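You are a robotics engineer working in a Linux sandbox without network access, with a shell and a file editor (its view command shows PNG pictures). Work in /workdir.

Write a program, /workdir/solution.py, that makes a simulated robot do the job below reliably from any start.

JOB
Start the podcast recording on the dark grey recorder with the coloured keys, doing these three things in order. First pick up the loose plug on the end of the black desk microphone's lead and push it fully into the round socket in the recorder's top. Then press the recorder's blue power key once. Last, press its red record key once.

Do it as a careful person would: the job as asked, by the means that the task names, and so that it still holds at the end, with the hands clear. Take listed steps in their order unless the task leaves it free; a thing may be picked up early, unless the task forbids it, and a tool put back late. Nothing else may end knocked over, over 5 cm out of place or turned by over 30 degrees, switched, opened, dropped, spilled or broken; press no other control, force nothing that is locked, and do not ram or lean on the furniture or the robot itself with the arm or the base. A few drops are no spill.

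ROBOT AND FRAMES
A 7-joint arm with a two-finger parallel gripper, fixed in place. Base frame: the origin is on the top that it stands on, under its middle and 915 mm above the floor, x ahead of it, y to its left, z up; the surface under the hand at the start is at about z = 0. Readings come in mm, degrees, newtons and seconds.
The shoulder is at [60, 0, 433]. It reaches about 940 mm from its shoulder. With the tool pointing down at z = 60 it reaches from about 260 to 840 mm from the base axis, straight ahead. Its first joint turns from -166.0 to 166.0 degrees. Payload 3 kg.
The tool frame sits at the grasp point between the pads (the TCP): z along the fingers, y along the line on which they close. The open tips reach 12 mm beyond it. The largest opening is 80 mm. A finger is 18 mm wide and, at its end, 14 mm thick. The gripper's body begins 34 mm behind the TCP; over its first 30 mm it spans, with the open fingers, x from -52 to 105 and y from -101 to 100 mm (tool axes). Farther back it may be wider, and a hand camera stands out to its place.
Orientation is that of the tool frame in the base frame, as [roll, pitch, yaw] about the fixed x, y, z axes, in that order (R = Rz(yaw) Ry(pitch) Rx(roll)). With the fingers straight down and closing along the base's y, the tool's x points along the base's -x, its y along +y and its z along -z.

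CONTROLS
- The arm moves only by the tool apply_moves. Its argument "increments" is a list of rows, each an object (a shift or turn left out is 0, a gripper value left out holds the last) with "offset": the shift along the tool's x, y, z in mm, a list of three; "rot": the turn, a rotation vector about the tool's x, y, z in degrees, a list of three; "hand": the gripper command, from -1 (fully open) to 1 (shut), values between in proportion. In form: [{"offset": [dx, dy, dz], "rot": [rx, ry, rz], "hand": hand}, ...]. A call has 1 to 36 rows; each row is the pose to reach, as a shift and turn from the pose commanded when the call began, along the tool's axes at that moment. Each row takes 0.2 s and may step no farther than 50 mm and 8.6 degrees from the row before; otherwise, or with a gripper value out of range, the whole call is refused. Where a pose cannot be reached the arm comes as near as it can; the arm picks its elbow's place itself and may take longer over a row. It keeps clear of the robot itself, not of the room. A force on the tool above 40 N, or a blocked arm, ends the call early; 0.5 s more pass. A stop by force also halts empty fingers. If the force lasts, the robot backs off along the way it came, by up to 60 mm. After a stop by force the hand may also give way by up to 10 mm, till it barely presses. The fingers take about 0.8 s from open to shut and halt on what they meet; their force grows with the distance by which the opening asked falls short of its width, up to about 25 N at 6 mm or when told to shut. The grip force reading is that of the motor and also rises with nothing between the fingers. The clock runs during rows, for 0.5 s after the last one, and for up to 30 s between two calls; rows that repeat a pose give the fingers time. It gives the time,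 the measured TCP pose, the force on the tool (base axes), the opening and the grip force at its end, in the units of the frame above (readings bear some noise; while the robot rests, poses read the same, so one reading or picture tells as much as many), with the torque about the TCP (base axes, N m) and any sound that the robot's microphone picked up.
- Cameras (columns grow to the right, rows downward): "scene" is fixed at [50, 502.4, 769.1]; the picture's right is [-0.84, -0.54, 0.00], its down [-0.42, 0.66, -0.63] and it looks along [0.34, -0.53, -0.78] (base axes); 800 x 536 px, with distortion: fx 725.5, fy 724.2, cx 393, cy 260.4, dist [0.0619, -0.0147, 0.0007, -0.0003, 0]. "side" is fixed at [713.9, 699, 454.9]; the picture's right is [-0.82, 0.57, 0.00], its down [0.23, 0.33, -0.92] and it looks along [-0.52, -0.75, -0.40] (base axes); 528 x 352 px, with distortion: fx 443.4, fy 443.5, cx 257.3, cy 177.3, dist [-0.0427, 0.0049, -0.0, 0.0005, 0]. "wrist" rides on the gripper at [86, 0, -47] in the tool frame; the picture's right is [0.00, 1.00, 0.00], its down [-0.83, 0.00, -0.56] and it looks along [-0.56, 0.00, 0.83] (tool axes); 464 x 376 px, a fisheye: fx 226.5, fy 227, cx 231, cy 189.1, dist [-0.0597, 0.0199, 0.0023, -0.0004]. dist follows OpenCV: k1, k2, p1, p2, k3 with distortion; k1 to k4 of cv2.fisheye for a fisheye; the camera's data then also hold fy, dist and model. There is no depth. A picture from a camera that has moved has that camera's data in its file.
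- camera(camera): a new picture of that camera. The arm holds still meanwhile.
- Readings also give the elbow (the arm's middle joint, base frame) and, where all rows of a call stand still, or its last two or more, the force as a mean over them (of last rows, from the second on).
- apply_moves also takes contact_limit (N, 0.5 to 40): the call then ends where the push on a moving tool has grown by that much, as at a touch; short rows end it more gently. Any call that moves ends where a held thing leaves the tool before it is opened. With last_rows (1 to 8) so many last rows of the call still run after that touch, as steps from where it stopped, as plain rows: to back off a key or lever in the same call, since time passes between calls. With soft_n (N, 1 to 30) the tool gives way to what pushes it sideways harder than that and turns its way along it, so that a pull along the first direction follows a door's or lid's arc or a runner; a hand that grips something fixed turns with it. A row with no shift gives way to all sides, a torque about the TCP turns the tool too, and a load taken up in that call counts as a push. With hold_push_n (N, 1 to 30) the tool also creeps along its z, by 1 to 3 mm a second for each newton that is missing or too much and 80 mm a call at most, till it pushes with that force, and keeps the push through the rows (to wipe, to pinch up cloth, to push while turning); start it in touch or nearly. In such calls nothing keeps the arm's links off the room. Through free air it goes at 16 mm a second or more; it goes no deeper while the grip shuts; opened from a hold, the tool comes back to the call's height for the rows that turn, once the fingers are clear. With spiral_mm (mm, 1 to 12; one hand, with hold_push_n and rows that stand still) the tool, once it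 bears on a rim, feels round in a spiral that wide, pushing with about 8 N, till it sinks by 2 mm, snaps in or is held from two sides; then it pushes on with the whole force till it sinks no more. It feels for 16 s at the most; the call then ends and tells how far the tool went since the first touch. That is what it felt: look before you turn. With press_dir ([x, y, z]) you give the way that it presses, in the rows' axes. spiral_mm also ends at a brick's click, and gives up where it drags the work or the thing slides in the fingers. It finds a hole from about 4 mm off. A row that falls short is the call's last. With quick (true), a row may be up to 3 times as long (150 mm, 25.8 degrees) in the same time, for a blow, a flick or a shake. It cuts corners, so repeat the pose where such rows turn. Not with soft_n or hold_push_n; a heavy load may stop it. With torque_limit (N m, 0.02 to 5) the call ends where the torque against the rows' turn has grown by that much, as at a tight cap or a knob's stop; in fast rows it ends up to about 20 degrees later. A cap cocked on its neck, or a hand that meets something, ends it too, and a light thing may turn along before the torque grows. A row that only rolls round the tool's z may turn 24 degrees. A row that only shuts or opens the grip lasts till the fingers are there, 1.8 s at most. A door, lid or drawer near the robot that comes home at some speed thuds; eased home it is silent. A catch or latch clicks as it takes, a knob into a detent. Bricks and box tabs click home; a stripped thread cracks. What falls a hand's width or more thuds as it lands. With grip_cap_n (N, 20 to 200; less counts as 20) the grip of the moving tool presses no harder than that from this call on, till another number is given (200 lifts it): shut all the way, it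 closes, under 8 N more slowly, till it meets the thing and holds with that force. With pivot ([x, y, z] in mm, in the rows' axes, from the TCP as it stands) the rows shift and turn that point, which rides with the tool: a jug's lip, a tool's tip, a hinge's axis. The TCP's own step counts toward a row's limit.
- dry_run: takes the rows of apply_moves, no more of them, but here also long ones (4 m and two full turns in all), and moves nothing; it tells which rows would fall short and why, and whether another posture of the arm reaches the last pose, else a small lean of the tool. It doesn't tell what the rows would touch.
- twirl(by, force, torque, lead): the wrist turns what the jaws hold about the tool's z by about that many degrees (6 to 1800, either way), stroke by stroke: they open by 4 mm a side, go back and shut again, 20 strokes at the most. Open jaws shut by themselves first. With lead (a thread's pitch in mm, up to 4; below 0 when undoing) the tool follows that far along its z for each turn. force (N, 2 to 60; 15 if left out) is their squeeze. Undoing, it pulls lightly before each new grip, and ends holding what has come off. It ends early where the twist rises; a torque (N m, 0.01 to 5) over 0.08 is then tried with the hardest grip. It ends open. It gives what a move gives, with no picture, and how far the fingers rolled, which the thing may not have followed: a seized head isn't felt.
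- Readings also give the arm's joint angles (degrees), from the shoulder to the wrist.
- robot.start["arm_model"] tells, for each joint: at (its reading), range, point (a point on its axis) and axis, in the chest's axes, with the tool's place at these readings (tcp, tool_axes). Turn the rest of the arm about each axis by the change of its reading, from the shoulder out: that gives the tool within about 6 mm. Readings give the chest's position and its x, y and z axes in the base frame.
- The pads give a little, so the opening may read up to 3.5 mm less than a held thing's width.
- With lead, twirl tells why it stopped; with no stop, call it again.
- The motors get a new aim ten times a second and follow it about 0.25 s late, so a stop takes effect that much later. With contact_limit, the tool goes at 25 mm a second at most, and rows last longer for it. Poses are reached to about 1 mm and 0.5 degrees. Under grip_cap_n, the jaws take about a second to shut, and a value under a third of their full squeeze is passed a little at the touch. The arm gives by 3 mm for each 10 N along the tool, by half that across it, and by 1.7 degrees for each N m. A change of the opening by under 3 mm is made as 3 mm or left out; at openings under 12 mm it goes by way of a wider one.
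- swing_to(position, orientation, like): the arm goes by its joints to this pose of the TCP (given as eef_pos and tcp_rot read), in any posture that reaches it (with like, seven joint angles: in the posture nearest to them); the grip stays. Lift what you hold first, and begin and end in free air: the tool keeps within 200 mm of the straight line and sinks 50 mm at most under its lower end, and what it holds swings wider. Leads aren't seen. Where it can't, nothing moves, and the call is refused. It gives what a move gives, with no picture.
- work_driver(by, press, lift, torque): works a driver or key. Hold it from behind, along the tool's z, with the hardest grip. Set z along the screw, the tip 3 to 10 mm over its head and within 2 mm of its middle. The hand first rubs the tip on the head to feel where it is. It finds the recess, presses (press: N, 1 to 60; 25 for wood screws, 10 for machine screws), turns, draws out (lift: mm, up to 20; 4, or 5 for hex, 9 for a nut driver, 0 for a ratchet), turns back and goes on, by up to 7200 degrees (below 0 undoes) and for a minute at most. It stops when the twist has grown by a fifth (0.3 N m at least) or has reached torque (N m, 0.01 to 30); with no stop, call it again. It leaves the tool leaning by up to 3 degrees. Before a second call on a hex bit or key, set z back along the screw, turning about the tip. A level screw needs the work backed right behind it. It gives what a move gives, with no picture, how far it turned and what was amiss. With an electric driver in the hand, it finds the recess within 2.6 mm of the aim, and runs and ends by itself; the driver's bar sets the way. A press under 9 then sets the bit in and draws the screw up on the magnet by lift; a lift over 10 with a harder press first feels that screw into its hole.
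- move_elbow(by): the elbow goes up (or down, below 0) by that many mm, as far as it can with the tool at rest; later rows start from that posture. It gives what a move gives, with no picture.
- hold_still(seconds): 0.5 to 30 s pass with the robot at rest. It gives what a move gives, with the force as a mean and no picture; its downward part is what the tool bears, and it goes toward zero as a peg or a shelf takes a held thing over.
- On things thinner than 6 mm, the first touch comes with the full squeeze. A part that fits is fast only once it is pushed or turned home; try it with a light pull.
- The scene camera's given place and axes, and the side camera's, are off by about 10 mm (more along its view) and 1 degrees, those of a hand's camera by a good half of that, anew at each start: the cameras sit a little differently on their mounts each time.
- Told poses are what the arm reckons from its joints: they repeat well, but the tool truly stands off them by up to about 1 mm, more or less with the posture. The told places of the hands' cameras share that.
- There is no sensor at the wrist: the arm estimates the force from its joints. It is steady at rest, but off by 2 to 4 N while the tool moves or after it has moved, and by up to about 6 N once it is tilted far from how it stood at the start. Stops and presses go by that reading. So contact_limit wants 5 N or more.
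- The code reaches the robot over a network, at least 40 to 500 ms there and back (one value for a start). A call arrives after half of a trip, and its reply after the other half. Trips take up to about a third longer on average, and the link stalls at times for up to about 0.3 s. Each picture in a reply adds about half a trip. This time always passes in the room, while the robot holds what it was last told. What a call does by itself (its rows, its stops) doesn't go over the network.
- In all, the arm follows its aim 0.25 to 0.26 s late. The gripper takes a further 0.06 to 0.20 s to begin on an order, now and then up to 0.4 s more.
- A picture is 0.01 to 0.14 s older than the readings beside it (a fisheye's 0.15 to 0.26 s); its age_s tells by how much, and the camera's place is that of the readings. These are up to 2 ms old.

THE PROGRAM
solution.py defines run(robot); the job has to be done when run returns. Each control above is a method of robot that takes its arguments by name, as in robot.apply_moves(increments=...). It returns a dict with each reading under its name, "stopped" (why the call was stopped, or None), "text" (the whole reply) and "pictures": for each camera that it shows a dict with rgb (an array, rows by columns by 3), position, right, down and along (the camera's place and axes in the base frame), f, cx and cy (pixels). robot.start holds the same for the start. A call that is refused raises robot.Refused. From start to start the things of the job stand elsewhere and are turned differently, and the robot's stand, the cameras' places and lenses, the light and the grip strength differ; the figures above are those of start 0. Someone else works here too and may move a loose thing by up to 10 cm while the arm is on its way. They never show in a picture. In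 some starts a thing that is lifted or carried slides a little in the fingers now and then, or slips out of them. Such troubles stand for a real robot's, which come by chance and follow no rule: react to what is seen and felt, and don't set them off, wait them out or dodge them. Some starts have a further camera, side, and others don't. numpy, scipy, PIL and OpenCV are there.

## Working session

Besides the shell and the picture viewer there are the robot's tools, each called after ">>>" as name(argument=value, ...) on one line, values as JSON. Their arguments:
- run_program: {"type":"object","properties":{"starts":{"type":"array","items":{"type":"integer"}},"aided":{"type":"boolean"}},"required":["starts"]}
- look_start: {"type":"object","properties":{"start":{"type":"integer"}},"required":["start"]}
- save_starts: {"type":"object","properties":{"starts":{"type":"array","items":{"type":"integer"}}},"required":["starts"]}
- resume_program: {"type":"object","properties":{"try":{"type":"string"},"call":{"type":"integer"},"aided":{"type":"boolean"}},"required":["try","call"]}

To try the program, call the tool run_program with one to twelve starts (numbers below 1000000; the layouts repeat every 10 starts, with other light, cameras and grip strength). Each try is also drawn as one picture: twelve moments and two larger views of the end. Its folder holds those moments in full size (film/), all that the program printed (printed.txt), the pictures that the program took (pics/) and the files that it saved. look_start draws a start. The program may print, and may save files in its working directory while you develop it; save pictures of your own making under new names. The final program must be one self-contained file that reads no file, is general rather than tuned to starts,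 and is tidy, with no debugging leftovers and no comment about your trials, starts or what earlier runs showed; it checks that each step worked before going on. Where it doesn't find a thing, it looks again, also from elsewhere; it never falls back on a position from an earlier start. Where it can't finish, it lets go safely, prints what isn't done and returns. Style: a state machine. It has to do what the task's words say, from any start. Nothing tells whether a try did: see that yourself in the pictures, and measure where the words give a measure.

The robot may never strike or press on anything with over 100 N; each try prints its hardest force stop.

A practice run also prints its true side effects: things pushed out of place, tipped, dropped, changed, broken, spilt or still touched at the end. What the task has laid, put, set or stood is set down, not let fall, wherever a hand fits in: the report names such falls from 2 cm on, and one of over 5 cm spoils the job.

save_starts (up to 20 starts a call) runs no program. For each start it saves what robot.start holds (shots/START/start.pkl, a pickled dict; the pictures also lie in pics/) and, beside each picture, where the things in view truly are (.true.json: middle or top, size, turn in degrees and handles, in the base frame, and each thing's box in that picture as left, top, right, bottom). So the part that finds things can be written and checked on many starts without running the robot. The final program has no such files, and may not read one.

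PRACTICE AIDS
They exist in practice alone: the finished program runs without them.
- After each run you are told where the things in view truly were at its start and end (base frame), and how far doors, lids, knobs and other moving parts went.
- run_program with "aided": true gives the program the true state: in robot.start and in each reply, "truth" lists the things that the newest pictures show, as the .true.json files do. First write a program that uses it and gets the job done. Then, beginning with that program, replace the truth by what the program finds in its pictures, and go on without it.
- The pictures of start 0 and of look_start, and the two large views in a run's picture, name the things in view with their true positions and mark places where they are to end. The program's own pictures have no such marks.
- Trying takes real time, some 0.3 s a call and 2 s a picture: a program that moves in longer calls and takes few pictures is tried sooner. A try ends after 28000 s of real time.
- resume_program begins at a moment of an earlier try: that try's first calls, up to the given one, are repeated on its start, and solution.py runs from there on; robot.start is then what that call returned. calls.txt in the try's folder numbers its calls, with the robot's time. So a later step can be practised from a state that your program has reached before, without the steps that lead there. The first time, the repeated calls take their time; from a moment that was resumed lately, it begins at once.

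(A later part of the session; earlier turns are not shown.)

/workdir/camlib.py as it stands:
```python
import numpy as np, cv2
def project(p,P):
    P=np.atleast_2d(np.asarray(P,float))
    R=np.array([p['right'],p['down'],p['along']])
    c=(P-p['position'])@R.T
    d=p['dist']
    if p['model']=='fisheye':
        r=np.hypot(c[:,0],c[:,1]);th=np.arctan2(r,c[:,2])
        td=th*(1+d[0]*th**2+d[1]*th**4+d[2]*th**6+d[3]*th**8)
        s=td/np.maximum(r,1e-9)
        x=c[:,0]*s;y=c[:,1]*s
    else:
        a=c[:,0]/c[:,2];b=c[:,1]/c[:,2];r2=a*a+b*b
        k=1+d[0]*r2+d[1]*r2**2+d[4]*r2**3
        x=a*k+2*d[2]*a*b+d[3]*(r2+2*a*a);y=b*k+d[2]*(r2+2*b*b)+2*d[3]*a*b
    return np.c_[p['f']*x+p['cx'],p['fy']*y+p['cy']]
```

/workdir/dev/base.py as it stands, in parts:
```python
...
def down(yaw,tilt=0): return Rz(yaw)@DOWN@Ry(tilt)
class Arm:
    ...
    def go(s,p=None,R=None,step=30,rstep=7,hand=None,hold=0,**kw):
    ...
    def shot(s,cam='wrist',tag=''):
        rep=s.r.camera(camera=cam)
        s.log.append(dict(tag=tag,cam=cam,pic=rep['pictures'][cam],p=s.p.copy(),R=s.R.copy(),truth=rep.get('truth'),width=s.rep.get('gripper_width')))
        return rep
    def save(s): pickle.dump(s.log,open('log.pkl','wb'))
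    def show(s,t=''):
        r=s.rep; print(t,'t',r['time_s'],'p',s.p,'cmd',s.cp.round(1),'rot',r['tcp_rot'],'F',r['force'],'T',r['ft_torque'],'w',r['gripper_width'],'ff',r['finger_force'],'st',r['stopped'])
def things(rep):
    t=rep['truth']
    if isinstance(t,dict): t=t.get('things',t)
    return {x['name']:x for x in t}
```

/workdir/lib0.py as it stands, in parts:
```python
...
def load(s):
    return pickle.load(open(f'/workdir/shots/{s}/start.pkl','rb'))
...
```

View /workdir/view/a.png

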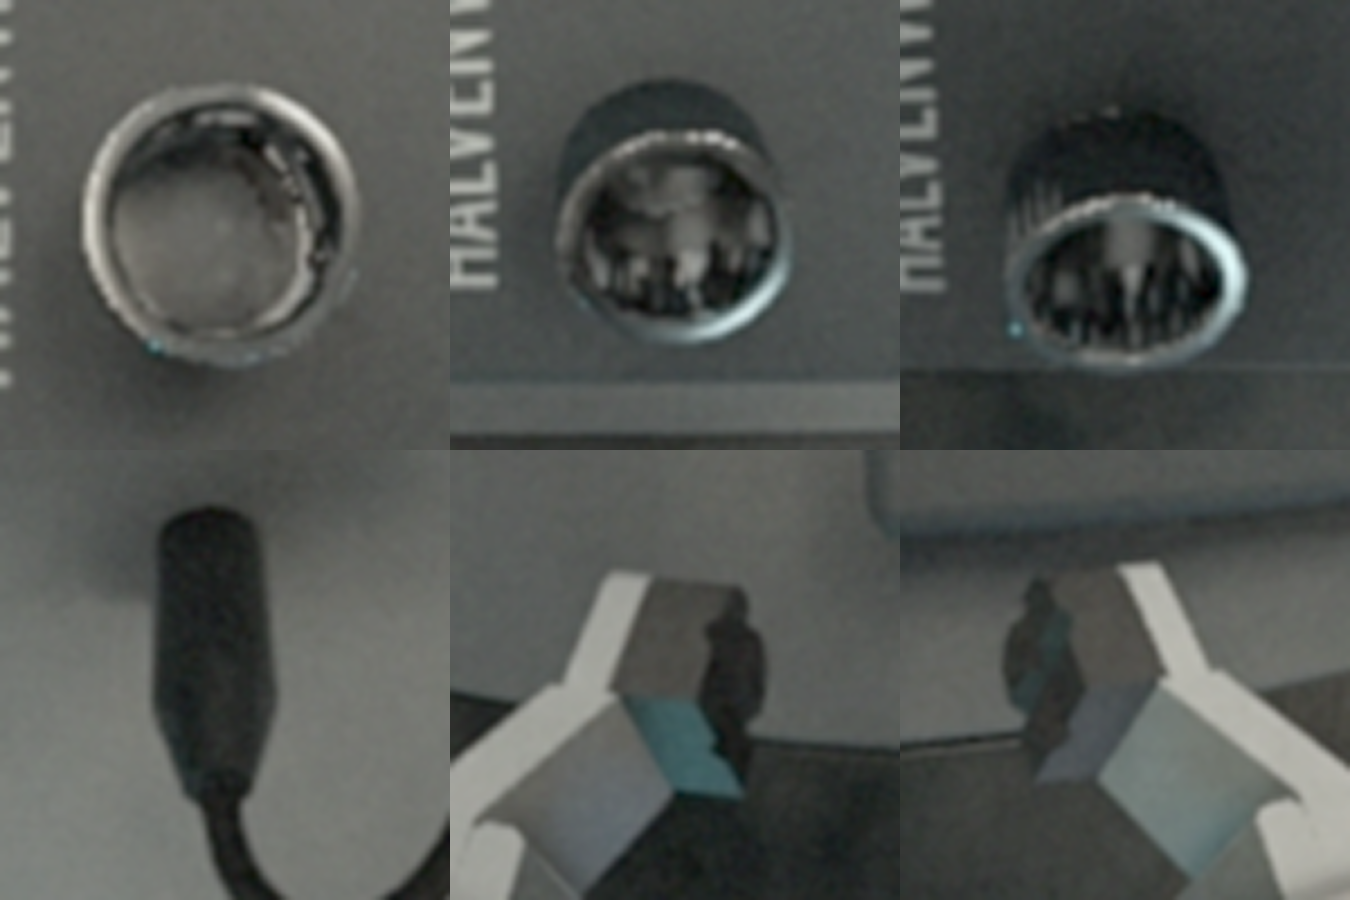

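```bash
cd /workdir; cat > t1.py <<'E'
import pickle,cv2,numpy as np
from camlib import project
from scipy.spatial.transform import Rotation as Rot
L=pickle.load(open('runs/002_start0/log.pkl','rb'))
Rr=Rot.from_euler('z',-135,degrees=True).as_matrix(); c=np.array([466.7,141.4,0])
def rect(p,z,res=0.4):
    xs=np.arange(-140,140,res); ys=np.arange(110,-110,-res)
    X,Y=np.meshgrid(xs,ys); P=np.c_[X.ravel(),Y.ravel(),np.full(X.size,z)]@Rr.T+c
    uv=project(p,P).reshape(*X.shape,2).astype(np.float32)
    im=cv2.remap(p['rgb'],uv[...,0],uv[...,1],cv2.INTER_CUBIC); im=(255*(im/255.)**0.6).astype(np.uint8)
    for x in range(-120,140,20): cv2.line(im,(int((x+140)/res),0),(int((x+140)/res),8),(255,255,0))
    for q in [(95,-18),(15,-60),(95,-60),(55,-60),(15,-18),(-95,62)]:
        cv2.drawMarker(im,(int((q[0]+140)/res),int((110-q[1])/res)),(0,255,255),0,8)
    return im
t=[rect(L[0]['pic'],46),rect(L[1]['pic'],46),rect(L[6]['pic'],61),rect(L[4]['pic'],61)]
cv2.imwrite('view/a.png',np.vstack([np.hstack(t[:2]),np.hstack(t[2:])])[...,::-1])
E
python3 t1.py
```

```text
(no output)
```

View /workdir/view/a.png

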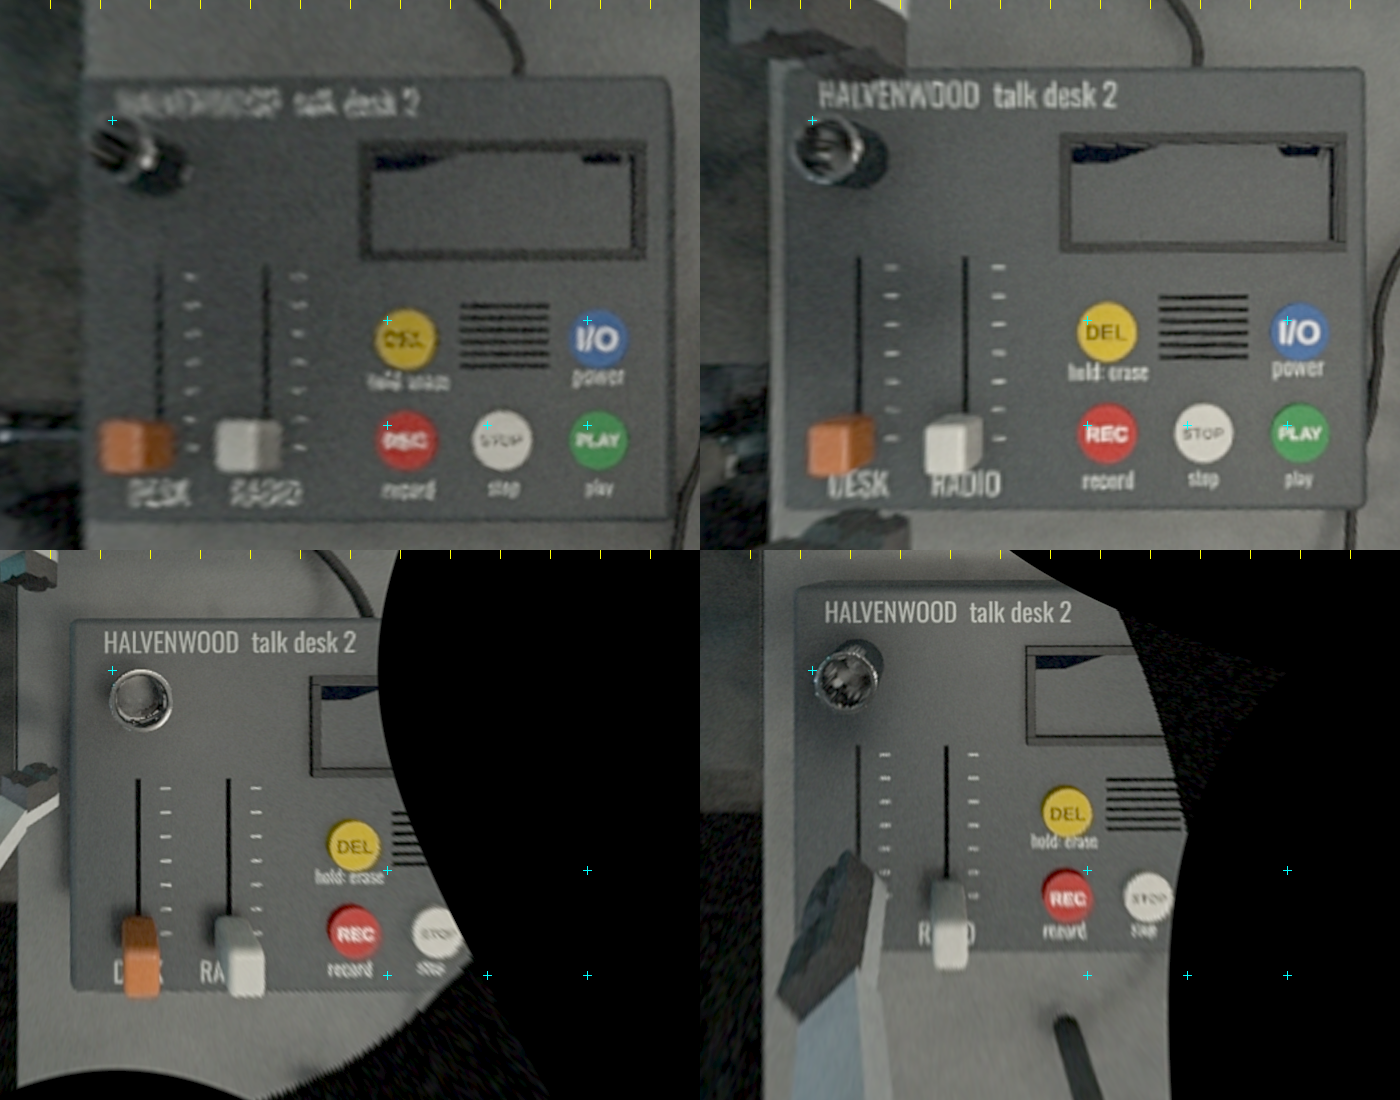

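```bash
cd /workdir; cat > dev/vis.py <<'E'
import numpy as np, cv2
from scipy.optimize import least_squares
from scipy.spatial.transform import Rotation as Rot
from scipy.ndimage import map_coordinates, gaussian_filter1d
MOUNT_P=np.array([86.,0,-47])
def Rz(a): return Rot.from_euler('z',a,degrees=True).as_matrix()
KEYS={'power':(95,-18),'record':(15,-60),'play':(95,-60),'erase':(15,-18),'stop':(55,-60)}
class View:
    def __init__(s,pic):
        s.pic=pic; s.rgb=pic['rgb'].astype(np.float32)
        s.p0=np.array(pic['position'],float)
        u,_,vt=np.linalg.svd(np.array([pic['right'],pic['down'],pic['along']]).T); s.R0=u@vt
        s.adjust(np.zeros(6))
    def adjust(s,e):
        s.p=s.p0+s.R0@e[:3]; s.R=s.R0@Rot.from_rotvec(e[3:],degrees=True).as_matrix()
    def project(s,P):
        P=np.asarray(P,float); c=(P-s.p)@s.R; p=s.pic; d=p['dist']
        X,Y,Z=c[...,0],c[...,1],c[...,2]
        if p['model']=='fisheye':
            r=np.hypot(X,Y);th=np.arctan2(r,Z);t=th*th
            k=th*(1+t*(d[0]+t*(d[1]+t*(d[2]+t*d[3]))))/np.maximum(r,1e-9)
            x=X*k;y=Y*k
        else:
            a=X/Z;b=Y/Z;r2=a*a+b*b
            k=1+d[0]*r2+d[1]*r2**2+d[4]*r2**3
            x=a*k+2*d[2]*a*b+d[3]*(r2+2*a*a);y=b*k+d[2]*(r2+2*b*b)+2*d[3]*a*b
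        return np.stack([p['f']*x+p['cx'],p['fy']*y+p['cy']],-1)
    def rays(s,uv):
        p=s.pic; K=np.array([[p['f'],0,p['cx']],[0,p['fy'],p['cy']],[0,0,1]]); uv=np.asarray(uv,float).reshape(-1,1,2)
        n=(cv2.fisheye.undistortPoints if p['model']=='fisheye' else cv2.undistortPoints)(uv,K,np.array(p['dist'],float)).reshape(-1,2)
        d=np.c_[n,np.ones(len(n))]@s.R.T
        return d/np.linalg.norm(d,axis=1,keepdims=True)
    def on_plane(s,uv,z):
        d=s.rays(uv); return s.p+d*((z-s.p[2])/d[:,2])[:,None]
    def sample(s,P,img=None):
        uv=s.project(P).astype(np.float32)
        return cv2.remap(s.rgb if img is None else img,uv[...,0],uv[...,1],cv2.INTER_LINEAR)
def key_centre(v,c,search=5):
    """edge fit"""
    c=np.array(c,float); ang=np.linspace(0,2*np.pi,48,endpoint=False); u=np.c_[np.cos(ang),np.sin(ang),0*ang]
    for it,w in enumerate((search,3,2)):
        r=np.arange(12-w,12+w+.01,.2)
        im=v.sample(c+u[:,None]*r[None,:,None])
        f=im.max(-1)*2-im.min(-1)
        g=-gaussian_filter1d(f,2.5,axis=1,order=1,mode='nearest')
        i=g.argmax(1); st=g.max(1); ok=(i>0)&(i<len(r)-1)&(st>0.4*np.median(st))
        if ok.sum()<20: return None
        w_=np.maximum(g-0.6*st[:,None],0)*(abs(np.arange(len(r))-i[:,None])<8)
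        e=(w_*r).sum(1)/(w_.sum(1)+1e-9)
        q=(c+u*e[:,None])[ok,:2]
        f=least_squares(lambda x:np.linalg.norm(q-x[:2],axis=1)-x[2],[c[0],c[1],12],loss='cauchy',f_scale=.3)
        c[:2]=f.x[:2]
    return c,f.x[2],np.mean(abs(f.fun)<.6)*ok.mean()
E
cat > t2.py <<'E'
import pickle,sys; sys.path.insert(0,'dev')
from vis import *
L=pickle.load(open('runs/002_start0/log.pkl','rb'))
V=[View(l['pic']) for l in L]
x=np.r_[466.7,141.4,-135,45.5,np.zeros(6)]
def kp(x,k): return np.r_[x[:2],x[3]]+Rz(x[2])@np.r_[KEYS[k],0]
for it in range(4):
    obs=[]
    for i,v in enumerate(V):
        if it==0 and i>1: break
        v.adjust(x[4:])
        for k in KEYS:
            c=kp(x,k); uv=v.project(c)
            if np.hypot(*(uv-[231,189]))>205 or uv[1]<15 or uv[1]>235: continue
            if it==0: c=c+Rz(-135)@[6,-5,0]
            r=key_centre(v,c)
            if r and r[2]>.6: obs.append((i,k,v.project(r[0]),r[1],r[2]))
    def res(x):
        for v in V: v.adjust(x[4:])
        return np.r_[np.concatenate([V[i].project(kp(x,k))-uv for i,k,uv,_,_ in obs])/.3,x[4:7]/4,x[7:]/.5,(x[3]-45.5)/1]
    f=least_squares(res,x,loss='soft_l1');x=f.x
    print(len(obs),x.round(2),np.sqrt(np.diag(np.linalg.inv(f.jac.T@f.jac))).round(2))
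for o,r in zip(obs,f.fun[:2*len(obs)].reshape(-1,2)*.3): print(o[0],o[1],o[2].round(),round(o[3],2),round(o[4],2),r.round(2))
def rect(v,z,res=0.1):
    xs=np.arange(-115,-65,res); ys=np.arange(80,30,-res)
    X,Y=np.meshgrid(xs,ys); P=np.stack([X,Y,X*0+z],-1)@Rz(x[2]).T+np.r_[x[:2],0]
    im=(255*(v.sample(P)/255.)**0.6).astype(np.uint8)
    for r in (10,13): cv2.circle(im,(250,250),int(r/res),(0,255,255))
    return im
t=[rect(V[i],61) for i in range(2,8)]
cv2.imwrite('view/a.png',np.vstack([np.hstack(t[:3]),np.hstack(t[3:])])[...,::-1])
E
python3 t2.py
```

```text
10 [ 4.6333e+02  1.4107e+02 -1.3495e+02  4.5330e+01 -3.3600e+00  4.3100e+00
 -5.3000e+00 -3.0000e-01 -7.0000e-02  7.0000e-02] [1.28 1.14 0.52 1.01 2.11 1.89 1.33 0.41 0.41 0.49]
18 [ 4.6462e+02  1.4110e+02 -1.3487e+02  4.5190e+01 -4.7100e+00  4.9900e+00
 -4.4000e+00 -3.4000e-01  1.2000e-01  2.0000e-02] [0.31 0.38 0.12 0.52 0.53 0.62 0.54 0.16 0.1  0.05]
17 [ 4.6460e+02  1.4121e+02 -1.3489e+02  4.5150e+01 -4.5000e+00  5.0300e+00
 -4.2700e+00 -3.3000e-01  1.0000e-01  2.0000e-02] [0.46 0.42 0.13 0.52 0.7  0.6  0.58 0.18 0.11 0.05]
17 [ 4.6460e+02  1.4121e+02 -1.3489e+02  4.5150e+01 -4.5000e+00  5.0300e+00
 -4.2700e+00 -3.3000e-01  1.0000e-01  2.0000e-02] [0.46 0.42 0.13 0.52 0.7  0.6  0.58 0.18 0.11 0.05]
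0 power [214. 110.] 11.94 0.98 [ 0.05 -0.08]
0 record [277. 155.] 12.06 1.0 [0.21 0.21]
0 play [250.  94.] 11.83 1.0 [ 0.11 -0.14]
0 erase [245. 168.] 12.01 1.0 [0.12 0.08]
0 stop [265. 126.] 12.02 1.0 [0.16 0.05]
1 power [260.  76.] 11.81 0.98 [-0.06 -0.24]
1 record [305. 168.] 12.04 1.0 [-0.19 -0.04]
1 play [307.  80.] 11.78 1.0 [-0.1  -0.14]
1 erase [259. 167.] 11.99 1.0 [-0.14  0.  ]
1 stop [307. 124.] 11.96 1.0 [-0.01  0.  ]
4 record [430. 181.] 12.11 1.0 [-0.18 -0.08]
4 erase [422. 146.] 11.99 1.0 [0.22 0.22]
6 erase [353.  26.] 11.98 1.0 [-0.22  0.18]
9 record [ 73. 217.] 12.06 0.96 [0.26 0.16]
9 play [ 44. 141.] 11.88 1.0 [-0.16 -0.23]
9 erase [ 48. 215.] 12.05 0.92 [-0.04  0.13]
9 stop [ 58. 182.] 11.95 1.0 [-0.01 -0.03]
```

View /workdir/view/a.png

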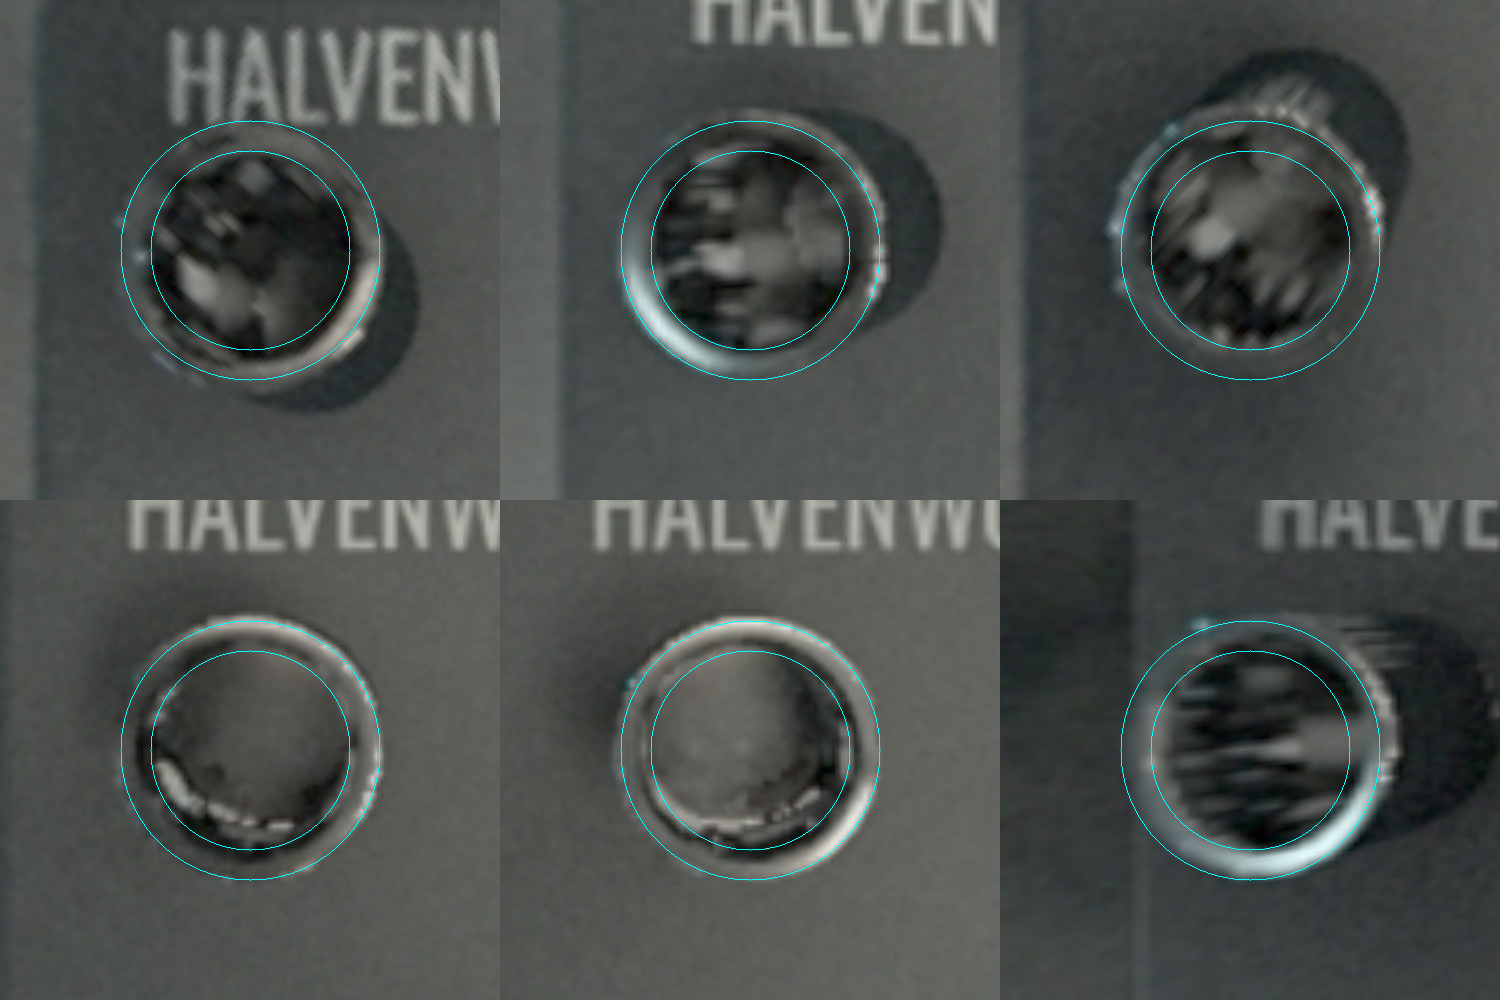

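```bash
cd /workdir; cat > dev/e2.py <<'E'
def run(robot):
    a=Arm(robot)
    T=things(robot.start)
    c=np.array(T['podcast recorder']['centre']); c[2]=0; Rr=Rz(T['podcast recorder']['yaw'])
    plug=np.array(T['microphone plug']['centre'])
    sock=c+Rr@[-90,55,61]
    def tell(tag,cams=('wrist','scene')):
        a.show(tag)
        for l in a.rep['text'].split('\n')[12:]: print('    ',l)
        for cam in cams:
            rep=a.shot(cam,tag)
        T=things(rep); print('    plug',T.get('microphone plug'))
    a.go([*(c[:2]),a.cp[2]])
    R=down(45)
    a.go([*plug[:2],130],R)
    a.go([*plug[:2],80],hand=0,hold=2); tell('above')
    a.go([*plug[:2],32],step=10,hold=2); tell('around')
    a.go(hand=1,hold=5); tell('grip')
    a.go([*plug[:2],130],step=20); tell('lift')
    a.go([*sock[:2],130],step=20); tell('over')
    a.go([*sock[:2],61+32+4],step=10,hold=2); tell('near')
    for z in range(92,70,-3):
        a.go([*sock[:2],z],step=3,hold=2); a.show('z'); print('    ',a.rep['text'].split('\n')[12:])
        if abs(a.rep['force'][2])>25: break
    tell('in')
    a.go(hand=0,hold=4); tell('open')
    a.go([*sock[:2],160],step=10); tell('up')
    for k in ((95,-18),(15,-60)):
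        p=c+Rr@[*k,46]
        a.go(p+[0,0,110],hand=1); tell('k')
        a.go(p+[0,0,20],hold=1); tell('k')
        a.go(p+[0,0,4],step=3,contact_limit=6); tell('pressed',('scene',))
        a.go(a.cp+[0,0,100]); tell('k',('scene',))
    a.go(a.cp+[0,0,50],hand=-1);tell('end')
    a.save()
E
cat dev/base.py dev/e2.py > solution.py
```

```text
(no output)
```

>>> run_program(starts=[0], aided=true)

```text
start 0: the program ran to its end; ended at 57 s after 59 calls; force stops 0; side effects: none; picture: runs/003_start0/film.png
truly, at the start (base frame, mm): microphone plug middle [283.0, 266.0, 25.0], turned 177.0 degrees; podcast recorder middle [467.0, 141.0, 30.0], turned -135.0 degrees; recorder power key middle [387.0, 87.0, 44.0], slid to -0.0 (shut 0.0, open 2.0); record key middle [414.0, 173.0, 44.0], slid to -0.0 (shut 0.0, open 2.0); foam windscreen middle [279.0, -4.0, 212.0], turned -135.0 degrees; bench disinfectant jar lid middle [467.0, -255.0, 256.0], turned -135.0 degrees; lid middle [566.0, -170.0, 210.0], turned -135.0 degrees; desk microphone middle [279.0, -4.0, 108.0], turned -135.0 degrees; bench disinfectant jar middle [467.0, -255.0, 118.0], turned -135.0 degrees; water bottle middle [566.0, -170.0, 107.0], turned -135.0 degrees; glass middle [329.0, -202.0, 46.0], turned -135.0 degrees; styling gel jar pump middle [363.0, -356.0, 162.0], slid to -0.0 (shut 0.0, open 14.0); play key middle [357.0, 117.0, 44.0], slid to -0.0 (shut 0.0, open 2.0); desk microphone cord middle [313.0, 100.0, 23.0]; neck brush middle [194.0, -230.0, 65.0], turned -135.0 degrees; erase key middle [443.0, 144.0, 44.0], slid to -0.0 (shut 0.0, open 2.0)
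truly, at the end (base frame, mm): microphone plug middle [570.0, 166.0, 70.0], turned 176.0 degrees; podcast recorder middle [467.0, 141.0, 30.0], turned -135.0 degrees; recorder power key middle [387.0, 87.0, 44.0], slid to -0.0 (shut 0.0, open 2.0); record key middle [414.0, 173.0, 44.0], slid to -0.0 (shut 0.0, open 2.0); radio fader middle [455.0, 217.0, 51.0], slid to 0.0 (shut 0.0, open 70.0); stop key middle [385.0, 145.0, 44.0], slid to -0.0 (shut 0.0, open 2.0); erase key middle [443.0, 143.0, 44.0], slid to -0.0 (shut 0.0, open 2.0); desk microphone cord middle [424.0, 76.0, 63.0]; play key middle [357.0, 117.0, 44.0], slid to -0.0 (shut 0.0, open 2.0); desk fader middle [487.0, 249.0, 51.0], slid to 0.0 (shut 0.0, open 70.0); foam windscreen middle [279.0, -4.0, 212.0], turned -136.0 degrees; desk microphone middle [279.0, -4.0, 108.0], turned -135.0 degrees; podcast recorder cord middle [643.0, -31.0, 20.0]; lid middle [566.0, -170.0, 210.0], turned -135.0 degrees; water bottle middle [566.0, -170.0, 107.0], turned -135.0 degrees; cutting comb middle [187.0, -117.0, 2.0], turned -45.0 degrees
truly, parts that move: recorder power key slides from 0 (shut) to 2 (open) mm: -0 at the start, -0 to -0 on the way, -0 at the end; record key slides from 0 (shut) to 2 (open) mm: -0 at the start, -0 to 1.3 on the way, -0 at the end; styling gel jar pump slides from 0 (shut) to 14 (open) mm: -0 at the start, -0 to -0 on the way, -0 at the end; play key slides from 0 (shut) to 2 (open) mm: -0 at the start, -0 to -0 on the way, -0 at the end; erase key slides from 0 (shut) to 2 (open) mm: -0 at the start, -0 to -0 on the way, -0 at the end; radio fader slides from 0 (shut) to 70 (open) mm: 0 at the start, 0 to 0 on the way, 0 at the end; stop key slides from 0 (shut) to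 2 (open) mm: -0 at the start, -0 to -0 on the way, -0 at the end; desk fader slides from 0 (shut) to 70 (open) mm: 0 at the start, 0 to 0 on the way, 0 at the end
r: 42 N
     stops so far: 2
    plug {'name': 'microphone plug', 'centre': [570.0, 166.0, 70.0], 'size': [19.0, 19.0, 50.0], 'yaw': 176.0, 'tilt': 2, 'foot_top_z': [45.0, 96.0]}
k t 48.9 p [413.9 173.2 155.7] cmd [414.  172.8 156. ] rot [-179.8, 0.1, -134.9] F [1.5, 0.4, 0.2] T [0.09, 0.0, -0.17] w 0.0 ff 18.7 st None
     hardest press of base, trunk or arm so far: 42 N
     stops so far: 2
    plug {'name': 'microphone plug', 'centre': [570.0, 166.0, 70.0], 'size': [19.0, 19.0, 50.0], 'yaw': 176.0, 'tilt': 2, 'foot_top_z': [45.0, 96.0]}
k t 51.1 p [413.3 172.8  65.4] cmd [414.  172.8  66. ] rot [-179.9, 0.3, -134.9] F [0.6, 0.9, -0.3] T [0.04, 0.0, 0.03] w 0.0 ff 19.0 st None
     hardest press of base, trunk or arm so far: 42 N
     stops so far: 2
    plug {'name': 'microphone plug', 'centre': [570.0, 166.0, 70.0], 'size': [19.0, 19.0, 50.0], 'yaw': 176.0, 'tilt': 2, 'foot_top_z': [45.0, 96.0]}
STOP stopped in row 5: the force on the tool changed by as much as was asked; the commanded pose now lies on the row's line, as far along as the tool got
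pressed t 53.4 p [414.2 172.7  56.8] cmd [414.2 172.7  56.8] rot [-179.9, 0.3, -134.9] F [1.4, 1.9, 0.3] T [-0.04, -0.01, 0.06] w 0.0 ff 18.5 st stopped in row 5: the force on the tool changed by as much as was asked; the commanded pose now lies on the row's line, as far along as the tool got
     heard: click
     hardest press of base, trunk or arm so far: 42 N
     stops so far: 2
     stopped in row 5: the force on the tool changed by as much as was asked; the commanded pose now lies on the row's line, as far along as the tool got
    plug {'name': 'microphone plug', 'centre': [570.0, 166.0, 70.0], 'size': [19.0, 19.0, 50.0], 'yaw': 176.0, 'tilt': 2, 'foot_top_z': [45.0, 96.0]}
k t 55.1 p [413.1 172.6 156.2] cmd [414.2 172.7 156.8] rot [-179.9, 0.3, -134.8] F [1.0, 1.1, -1.7] T [0.06, -0.09, -0.12] w 0.0 ff 18.6 st None
     hardest press of base, trunk or arm so far: 42 N
     stops so far: 2
    plug {'name': 'microphone plug', 'centre': [570.0, 166.0, 70.0], 'size': [19.0, 19.0, 50.0], 'yaw': 176.0, 'tilt': 2, 'foot_top_z': [45.0, 96.0]}
end t 56.4 p [413.5 173.  206.5] cmd [414.2 172.7 206.8] rot [179.8, 0.1, -134.9] F [1.8, -0.6, -2.2] T [0.12, -0.01, -0.27] w 79.9 ff 0.0 st None
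     hardest press of base, trunk or arm so far: 42 N
     stops so far: 2
    plug {'name': 'microphone plug', 'centre': [570.0, 166.0, 70.0], 'size': [19.0, 19.0, 50.0], 'yaw': 176.0, 'tilt': 2, 'foot_top_z': [45.0, 96.0]}
```

```bash
cd /workdir; cut -c1-210 runs/003_start0/printed.txt | grep -v "so far" | head -60; python3 -c "
import pickle,cv2,numpy as np
L=pickle.load(open('runs/003_start0/log.pkl','rb'))
W=[l for l in L if l['cam']=='wrist']
print([l['tag'] for l in W])
ims=[(255*(l['pic']['rgb']/255.)**0.7).astype(np.uint8) for l in W]
im=np.vstack([np.hstack(ims[i:i+4]) for i in range(0,12,4)])
cv2.imwrite('view/a.png',im[...,::-1])
"
```

```text
above t 6.3 p [283.2 265.4  79.2] cmd [283. 266.  80.] rot [180.0, -0.1, -135.0] F [0.8, 2.0, -0.7] T [-0.07, -0.02, 0.08] w 40.0 ff 0.1 st None
     chest axes: [[1.0, 0.0, 0.0], [0.0, 1.0, 0.0], [0.0, 0.0, 1.0]]
    plug {'name': 'microphone plug', 'centre': [283.0, 266.0, 25.0], 'size': [19.0, 19.0, 50.0], 'yaw': 177.0, 'tilt': 0, 'foot_top_z': [0.0, 50.0]}
around t 8.9 p [283.2 266.4  33.8] cmd [283. 266.  32.] rot [180.0, 0.0, -135.0] F [-1.5, -0.3, 7.5] T [0.13, 0.08, 0.23] w 40.0 ff 0.0 st None
     chest axes: [[1.0, 0.0, 0.0001], [0.0, 1.0, 0.0001], [-0.0001, -0.0001, 1.0]]
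    plug {'name': 'microphone plug', 'centre': [285.0, 266.0, 26.0], 'size': [19.0, 19.0, 50.0], 'yaw': 176.0, 'tilt': 4, 'foot_top_z': [0.0, 51.0]}
grip t 11.7 p [283.5 266.3  33.8] cmd [283. 266.  32.] rot [179.9, 0.1, -134.9] F [-0.4, -0.1, 6.3] T [0.08, 0.05, 0.16] w 18.1 ff 25.5 st None
     chest axes: [[1.0, 0.0, 0.0001], [0.0, 1.0, 0.0001], [-0.0001, -0.0001, 1.0]]
    plug {'name': 'microphone plug', 'centre': [285.0, 267.0, 25.0], 'size': [19.0, 19.0, 50.0], 'yaw': 176.0, 'tilt': 3, 'foot_top_z': [0.0, 51.0]}
lift t 13.9 p [282.8 265.4 129.6] cmd [283. 266. 130.] rot [-180.0, -0.1, -134.9] F [1.7, -0.8, -1.1] T [0.16, 0.06, -0.08] w 18.1 ff 25.4 st None
    plug {'name': 'microphone plug', 'centre': [284.0, 266.0, 121.0], 'size': [19.0, 19.0, 50.0], 'yaw': 176.0, 'tilt': 3, 'foot_top_z': [95.0, 147.0]}
over t 18.2 p [569.4 165.4 129.1] cmd [569.5 165.7 130. ] rot [179.8, -0.1, -135.0] F [1.4, 1.6, 0.5] T [-0.18, 0.09, -0.2] w 18.1 ff 25.0 st None
    plug {'name': 'microphone plug', 'centre': [571.0, 165.0, 121.0], 'size': [19.0, 19.0, 50.0], 'yaw': 176.0, 'tilt': 3, 'foot_top_z': [95.0, 146.0]}
near t 20.6 p [569.1 165.5  96.8] cmd [569.5 165.7  97. ] rot [179.9, 0.0, -135.0] F [1.0, -0.4, 0.2] T [0.21, -0.14, 0.16] w 18.1 ff 25.1 st None
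     chest axes: [[1.0, 0.0, 0.0], [0.0, 1.0, 0.0], [0.0, 0.0, 1.0]]
    plug {'name': 'microphone plug', 'centre': [570.0, 165.0, 88.0], 'size': [19.0, 19.0, 50.0], 'yaw': 176.0, 'tilt': 3, 'foot_top_z': [62.0, 114.0]}
z t 22.6 p [569.7 166.2  91.4] cmd [569.5 165.7  92. ] rot [179.9, 0.0, -135.0] F [1.4, 1.6, -0.7] T [0.04, -0.12, 0.12] w 18.1 ff 25.5 st None
     ['chest axes: [[1.0, 0.0, 0.0], [0.0, 1.0, 0.0], [0.0, 0.0, 1.0]]']
z t 23.9 p [569.2 165.7  89. ] cmd [569.5 165.7  89. ] rot [179.8, 0.0, -135.0] F [0.4, 2.7, -0.9] T [0.16, -0.09, -0.1] w 18.1 ff 25.0 st None
     ['chest axes: [[1.0, 0.0, 0.0], [0.0, 1.0, 0.0], [0.0, 0.0, 1.0]]']
z t 25.1 p [569.2 166.4  88. ] cmd [569.5 165.7  86. ] rot [179.8, 0.0, -134.9] F [-1.8, 2.9, 6.0] T [0.18, 0.02, 0.02] w 18.1 ff 24.7 st None
     ['chest axes: [[1.0, 0.0, 0.0001], [0.0, 1.0, 0.0], [-0.0001, 0.0, 1.0]]']
z t 26.4 p [569.4 166.4  84.8] cmd [569.5 165.7  83. ] rot [179.7, -0.1, -134.9] F [-2.9, 4.3, 4.9] T [0.03, -0.1, 0.07] w 18.1 ff 24.8 st None
     ['chest axes: [[1.0, 0.0, 0.0001], [0.0, 1.0, 0.0], [-0.0001, 0.0, 1.0]]']
z t 27.6 p [569.1 166.4  83.6] cmd [569.5 165.7  80. ] rot [179.7, -0.1, -134.9] F [-4.2, 3.3, 9.9] T [0.08, -0.01, 0.09] w 18.1 ff 25.3 st None
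     ['chest axes: [[1.0, 0.0, 0.0002], [0.0, 1.0, 0.0001], [-0.0002, -0.0001, 1.0]]']
z t 28.9 p [569.3 166.7  82.8] cmd [569.5 165.7  77. ] rot [179.8, 0.1, -134.9] F [-4.4, 3.7, 13.5] T [0.1, -0.05, 0.03] w 18.1 ff 24.9 st None
     ['chest axes: [[1.0, 0.0, 0.0003], [0.0, 1.0, 0.0001], [-0.0003, -0.0001, 1.0]]']
z t 30.2 p [569.2 166.7  78.8] cmd [569.5 165.7  74. ] rot [179.8, 0.2, -134.9] F [-5.4, 3.3, 12.3] T [0.14, -0.25, 0.0] w 18.1 ff 25.0 st None
     ['chest axes: [[1.0, 0.0, 0.0002], [0.0, 1.0, 0.0001], [-0.0002, -0.0001, 1.0]]', 'heard: snap']
z t 31.4 p [569.3 166.8  78.8] cmd [569.5 165.7  71. ] rot [179.8, 0.1, -134.9] F [-9.8, 0.9, 20.5] T [0.14, -0.17, -0.01] w 18.1 ff 25.4 st None
     ['chest axes: [[1.0, 0.0, 0.0004], [0.0, 1.0, 0.0001], [-0.0004, -0.0001, 1.0]]']
in t 31.4 p [569.3 166.8  78.8] cmd [569.5 165.7  71. ] rot [179.8, 0.1, -134.9] F [-9.8, 0.9, 20.5] T [0.14, -0.17, -0.01] w 18.1 ff 25.4 st None
     chest axes: [[1.0, 0.0, 0.0004], [0.0, 1.0, 0.0001], [-0.0004, -0.0001, 1.0]]
    plug {'name': 'microphone plug', 'centre': [571.0, 167.0, 70.0], 'size': [19.0, 19.0, 50.0], 'yaw': 176.0, 'tilt': 4, 'foot_top_z': [45.0, 96.0]}
open t 34.8 p [569.  167.1  80.9] cmd [569.5 165.7  71. ] rot [179.9, 0.0, -135.0] F [1.6, 1.3, 4.4] T [0.15, 0.08, -0.17] w 40.3 ff 0.0 st None
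     chest axes: [[1.0, 0.0, 0.0001], [0.0, 1.0, 0.0], [-0.0001, 0.0, 1.0]]
    plug {'name': 'microphone plug', 'centre': [570.0, 166.0, 70.0], 'size': [19.0, 19.0, 50.0], 'yaw': 176.0, 'tilt': 3, 'foot_top_z': [45.0, 96.0]}
up t 37.8 p [569.4 165.7 159.7] cmd [569.5 165.7 160. ] rot [179.9, 0.0, -135.0] F [3.0, 2.2, 0.3] T [0.04, 0.06, -0.33] w 40.3 ff 0.0 st None
    plug {'name': 'microphone plug', 'centre': [570.0, 166.0, 70.0], 'size': [19.0, 19.0, 50.0], 'yaw': 176.0, 'tilt': 2, 'foot_top_z': [45.0, 96.0]}
k t 40.4 p [386.5  86.  156.1] cmd [387.1  86.6 156. ] rot [-180.0, 0.1, -135.0] F [0.2, 0.5, -1.4] T [0.25, -0.1, 0.02] w 0.0 ff 18.4 st None
    plug {'name': 'microphone plug', 'centre': [570.0, 166.0, 70.0], 'size': [19.0, 19.0, 50.0], 'yaw': 176.0, 'tilt': 2, 'foot_top_z': [45.0, 96.0]}
STOP stopped in row 4: the arm was blocked (forearm on something outside); the commanded pose is now the measured one
k t 43.2 p [390.   90.7  81.5] cmd [390.   90.7  81.5] rot [-180.0, 0.0, -135.0] F [0.7, 1.3, -0.2] T [0.01, -0.08, -0.09] w 0.0 ff 18.1 st stopped in row 4: the arm was blocked (forearm on something outside); 
     chest axes: [[1.0, 0.0, 0.0], [0.0, 1.0, 0.0], [0.0, 0.0, 1.0]]
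     stopped in row 4: the arm was blocked (forearm on something outside); the commanded pose is now the measured one
    plug {'name': 'microphone plug', 'centre': [570.0, 166.0, 70.0], 'size': [19.0, 19.0, 50.0], 'yaw': 176.0, 'tilt': 2, 'foot_top_z': [45.0, 96.0]}
STOP stopped in row 7: the arm was blocked (forearm on something outside); the commanded pose is now the measured one
pressed t 45.7 p [390.4  89.8  69.5] cmd [390.4  89.8  69.5] rot [-179.9, 0.4, -134.9] F [-0.2, 0.9, 0.0] T [0.13, -0.15, -0.04] w 0.0 ff 18.8 st stopped in row 7: the arm was blocked (forearm on something outs
     chest axes: [[1.0, 0.0, 0.0001], [0.0, 1.0, 0.0], [-0.0001, 0.0, 1.0]]
     stopped in row 7: the arm was blocked (forearm on something outside); the commanded pose is now the measured one
    plug {'name': 'microphone plug', 'centre': [570.0, 166.0, 70.0], 'size': [19.0, 19.0, 50.0], 'yaw': 176.0, 'tilt': 2, 'foot_top_z': [45.0, 96.0]}
k t 47.4 p [390.3  89.3 169.2] cmd [390.4  89.8 169.5] rot [180.0, 0.3, -135.0] F [1.7, 0.3, -1.5] T [0.1, 0.29, -0.25] w 0.0 ff 19.2 st None
     chest axes: [[1.0, 0.0, 0.0], [0.0, 1.0, 0.0], [0.0, 0.0, 1.0]]
    plug {'name': 'microphone plug', 'centre': [570.0, 166.0, 70.0], 'size': [19.0, 19.0, 50.0], 'yaw': 176.0, 'tilt': 2, 'foot_top_z': [45.0, 96.0]}
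k t 48.9 p [413.9 173.2 155.7] cmd [414.  172.8 156. ] rot [-179.8, 0.1, -134.9] F [1.5, 0.4, 0.2] T [0.09, 0.0, -0.17] w 0.0 ff 18.7 st None
    plug {'name': 'microphone plug', 'centre': [570.0, 166.0, 70.0], 'size': [19.0, 19.0, 50.0], 'yaw': 176.0, 'tilt': 2, 'foot_top_z': [45.0, 96.0]}
k t 51.1 p [413.3 172.8  65.4] cmd [414.  172.8  66. ] rot [-179.9, 0.3, -134.9] F [0.6, 0.9, -0.3] T [0.04, 0.0, 0.03] w 0.0 ff 19.0 st None
    plug {'name': 'microphone plug', 'centre': [570.0, 166.0, 70.0], 'size': [19.0, 19.0, 50.0], 'yaw': 176.0, 'tilt': 2, 'foot_top_z': [45.0, 96.0]}
STOP stopped in row 5: the force on the tool changed by as much as was asked; the commanded pose now lies on the row's line, as far along as the tool got
['above', 'around', 'grip', 'lift', 'over', 'near', 'in', 'open', 'up', 'k', 'k', 'k', 'k', 'end']
```

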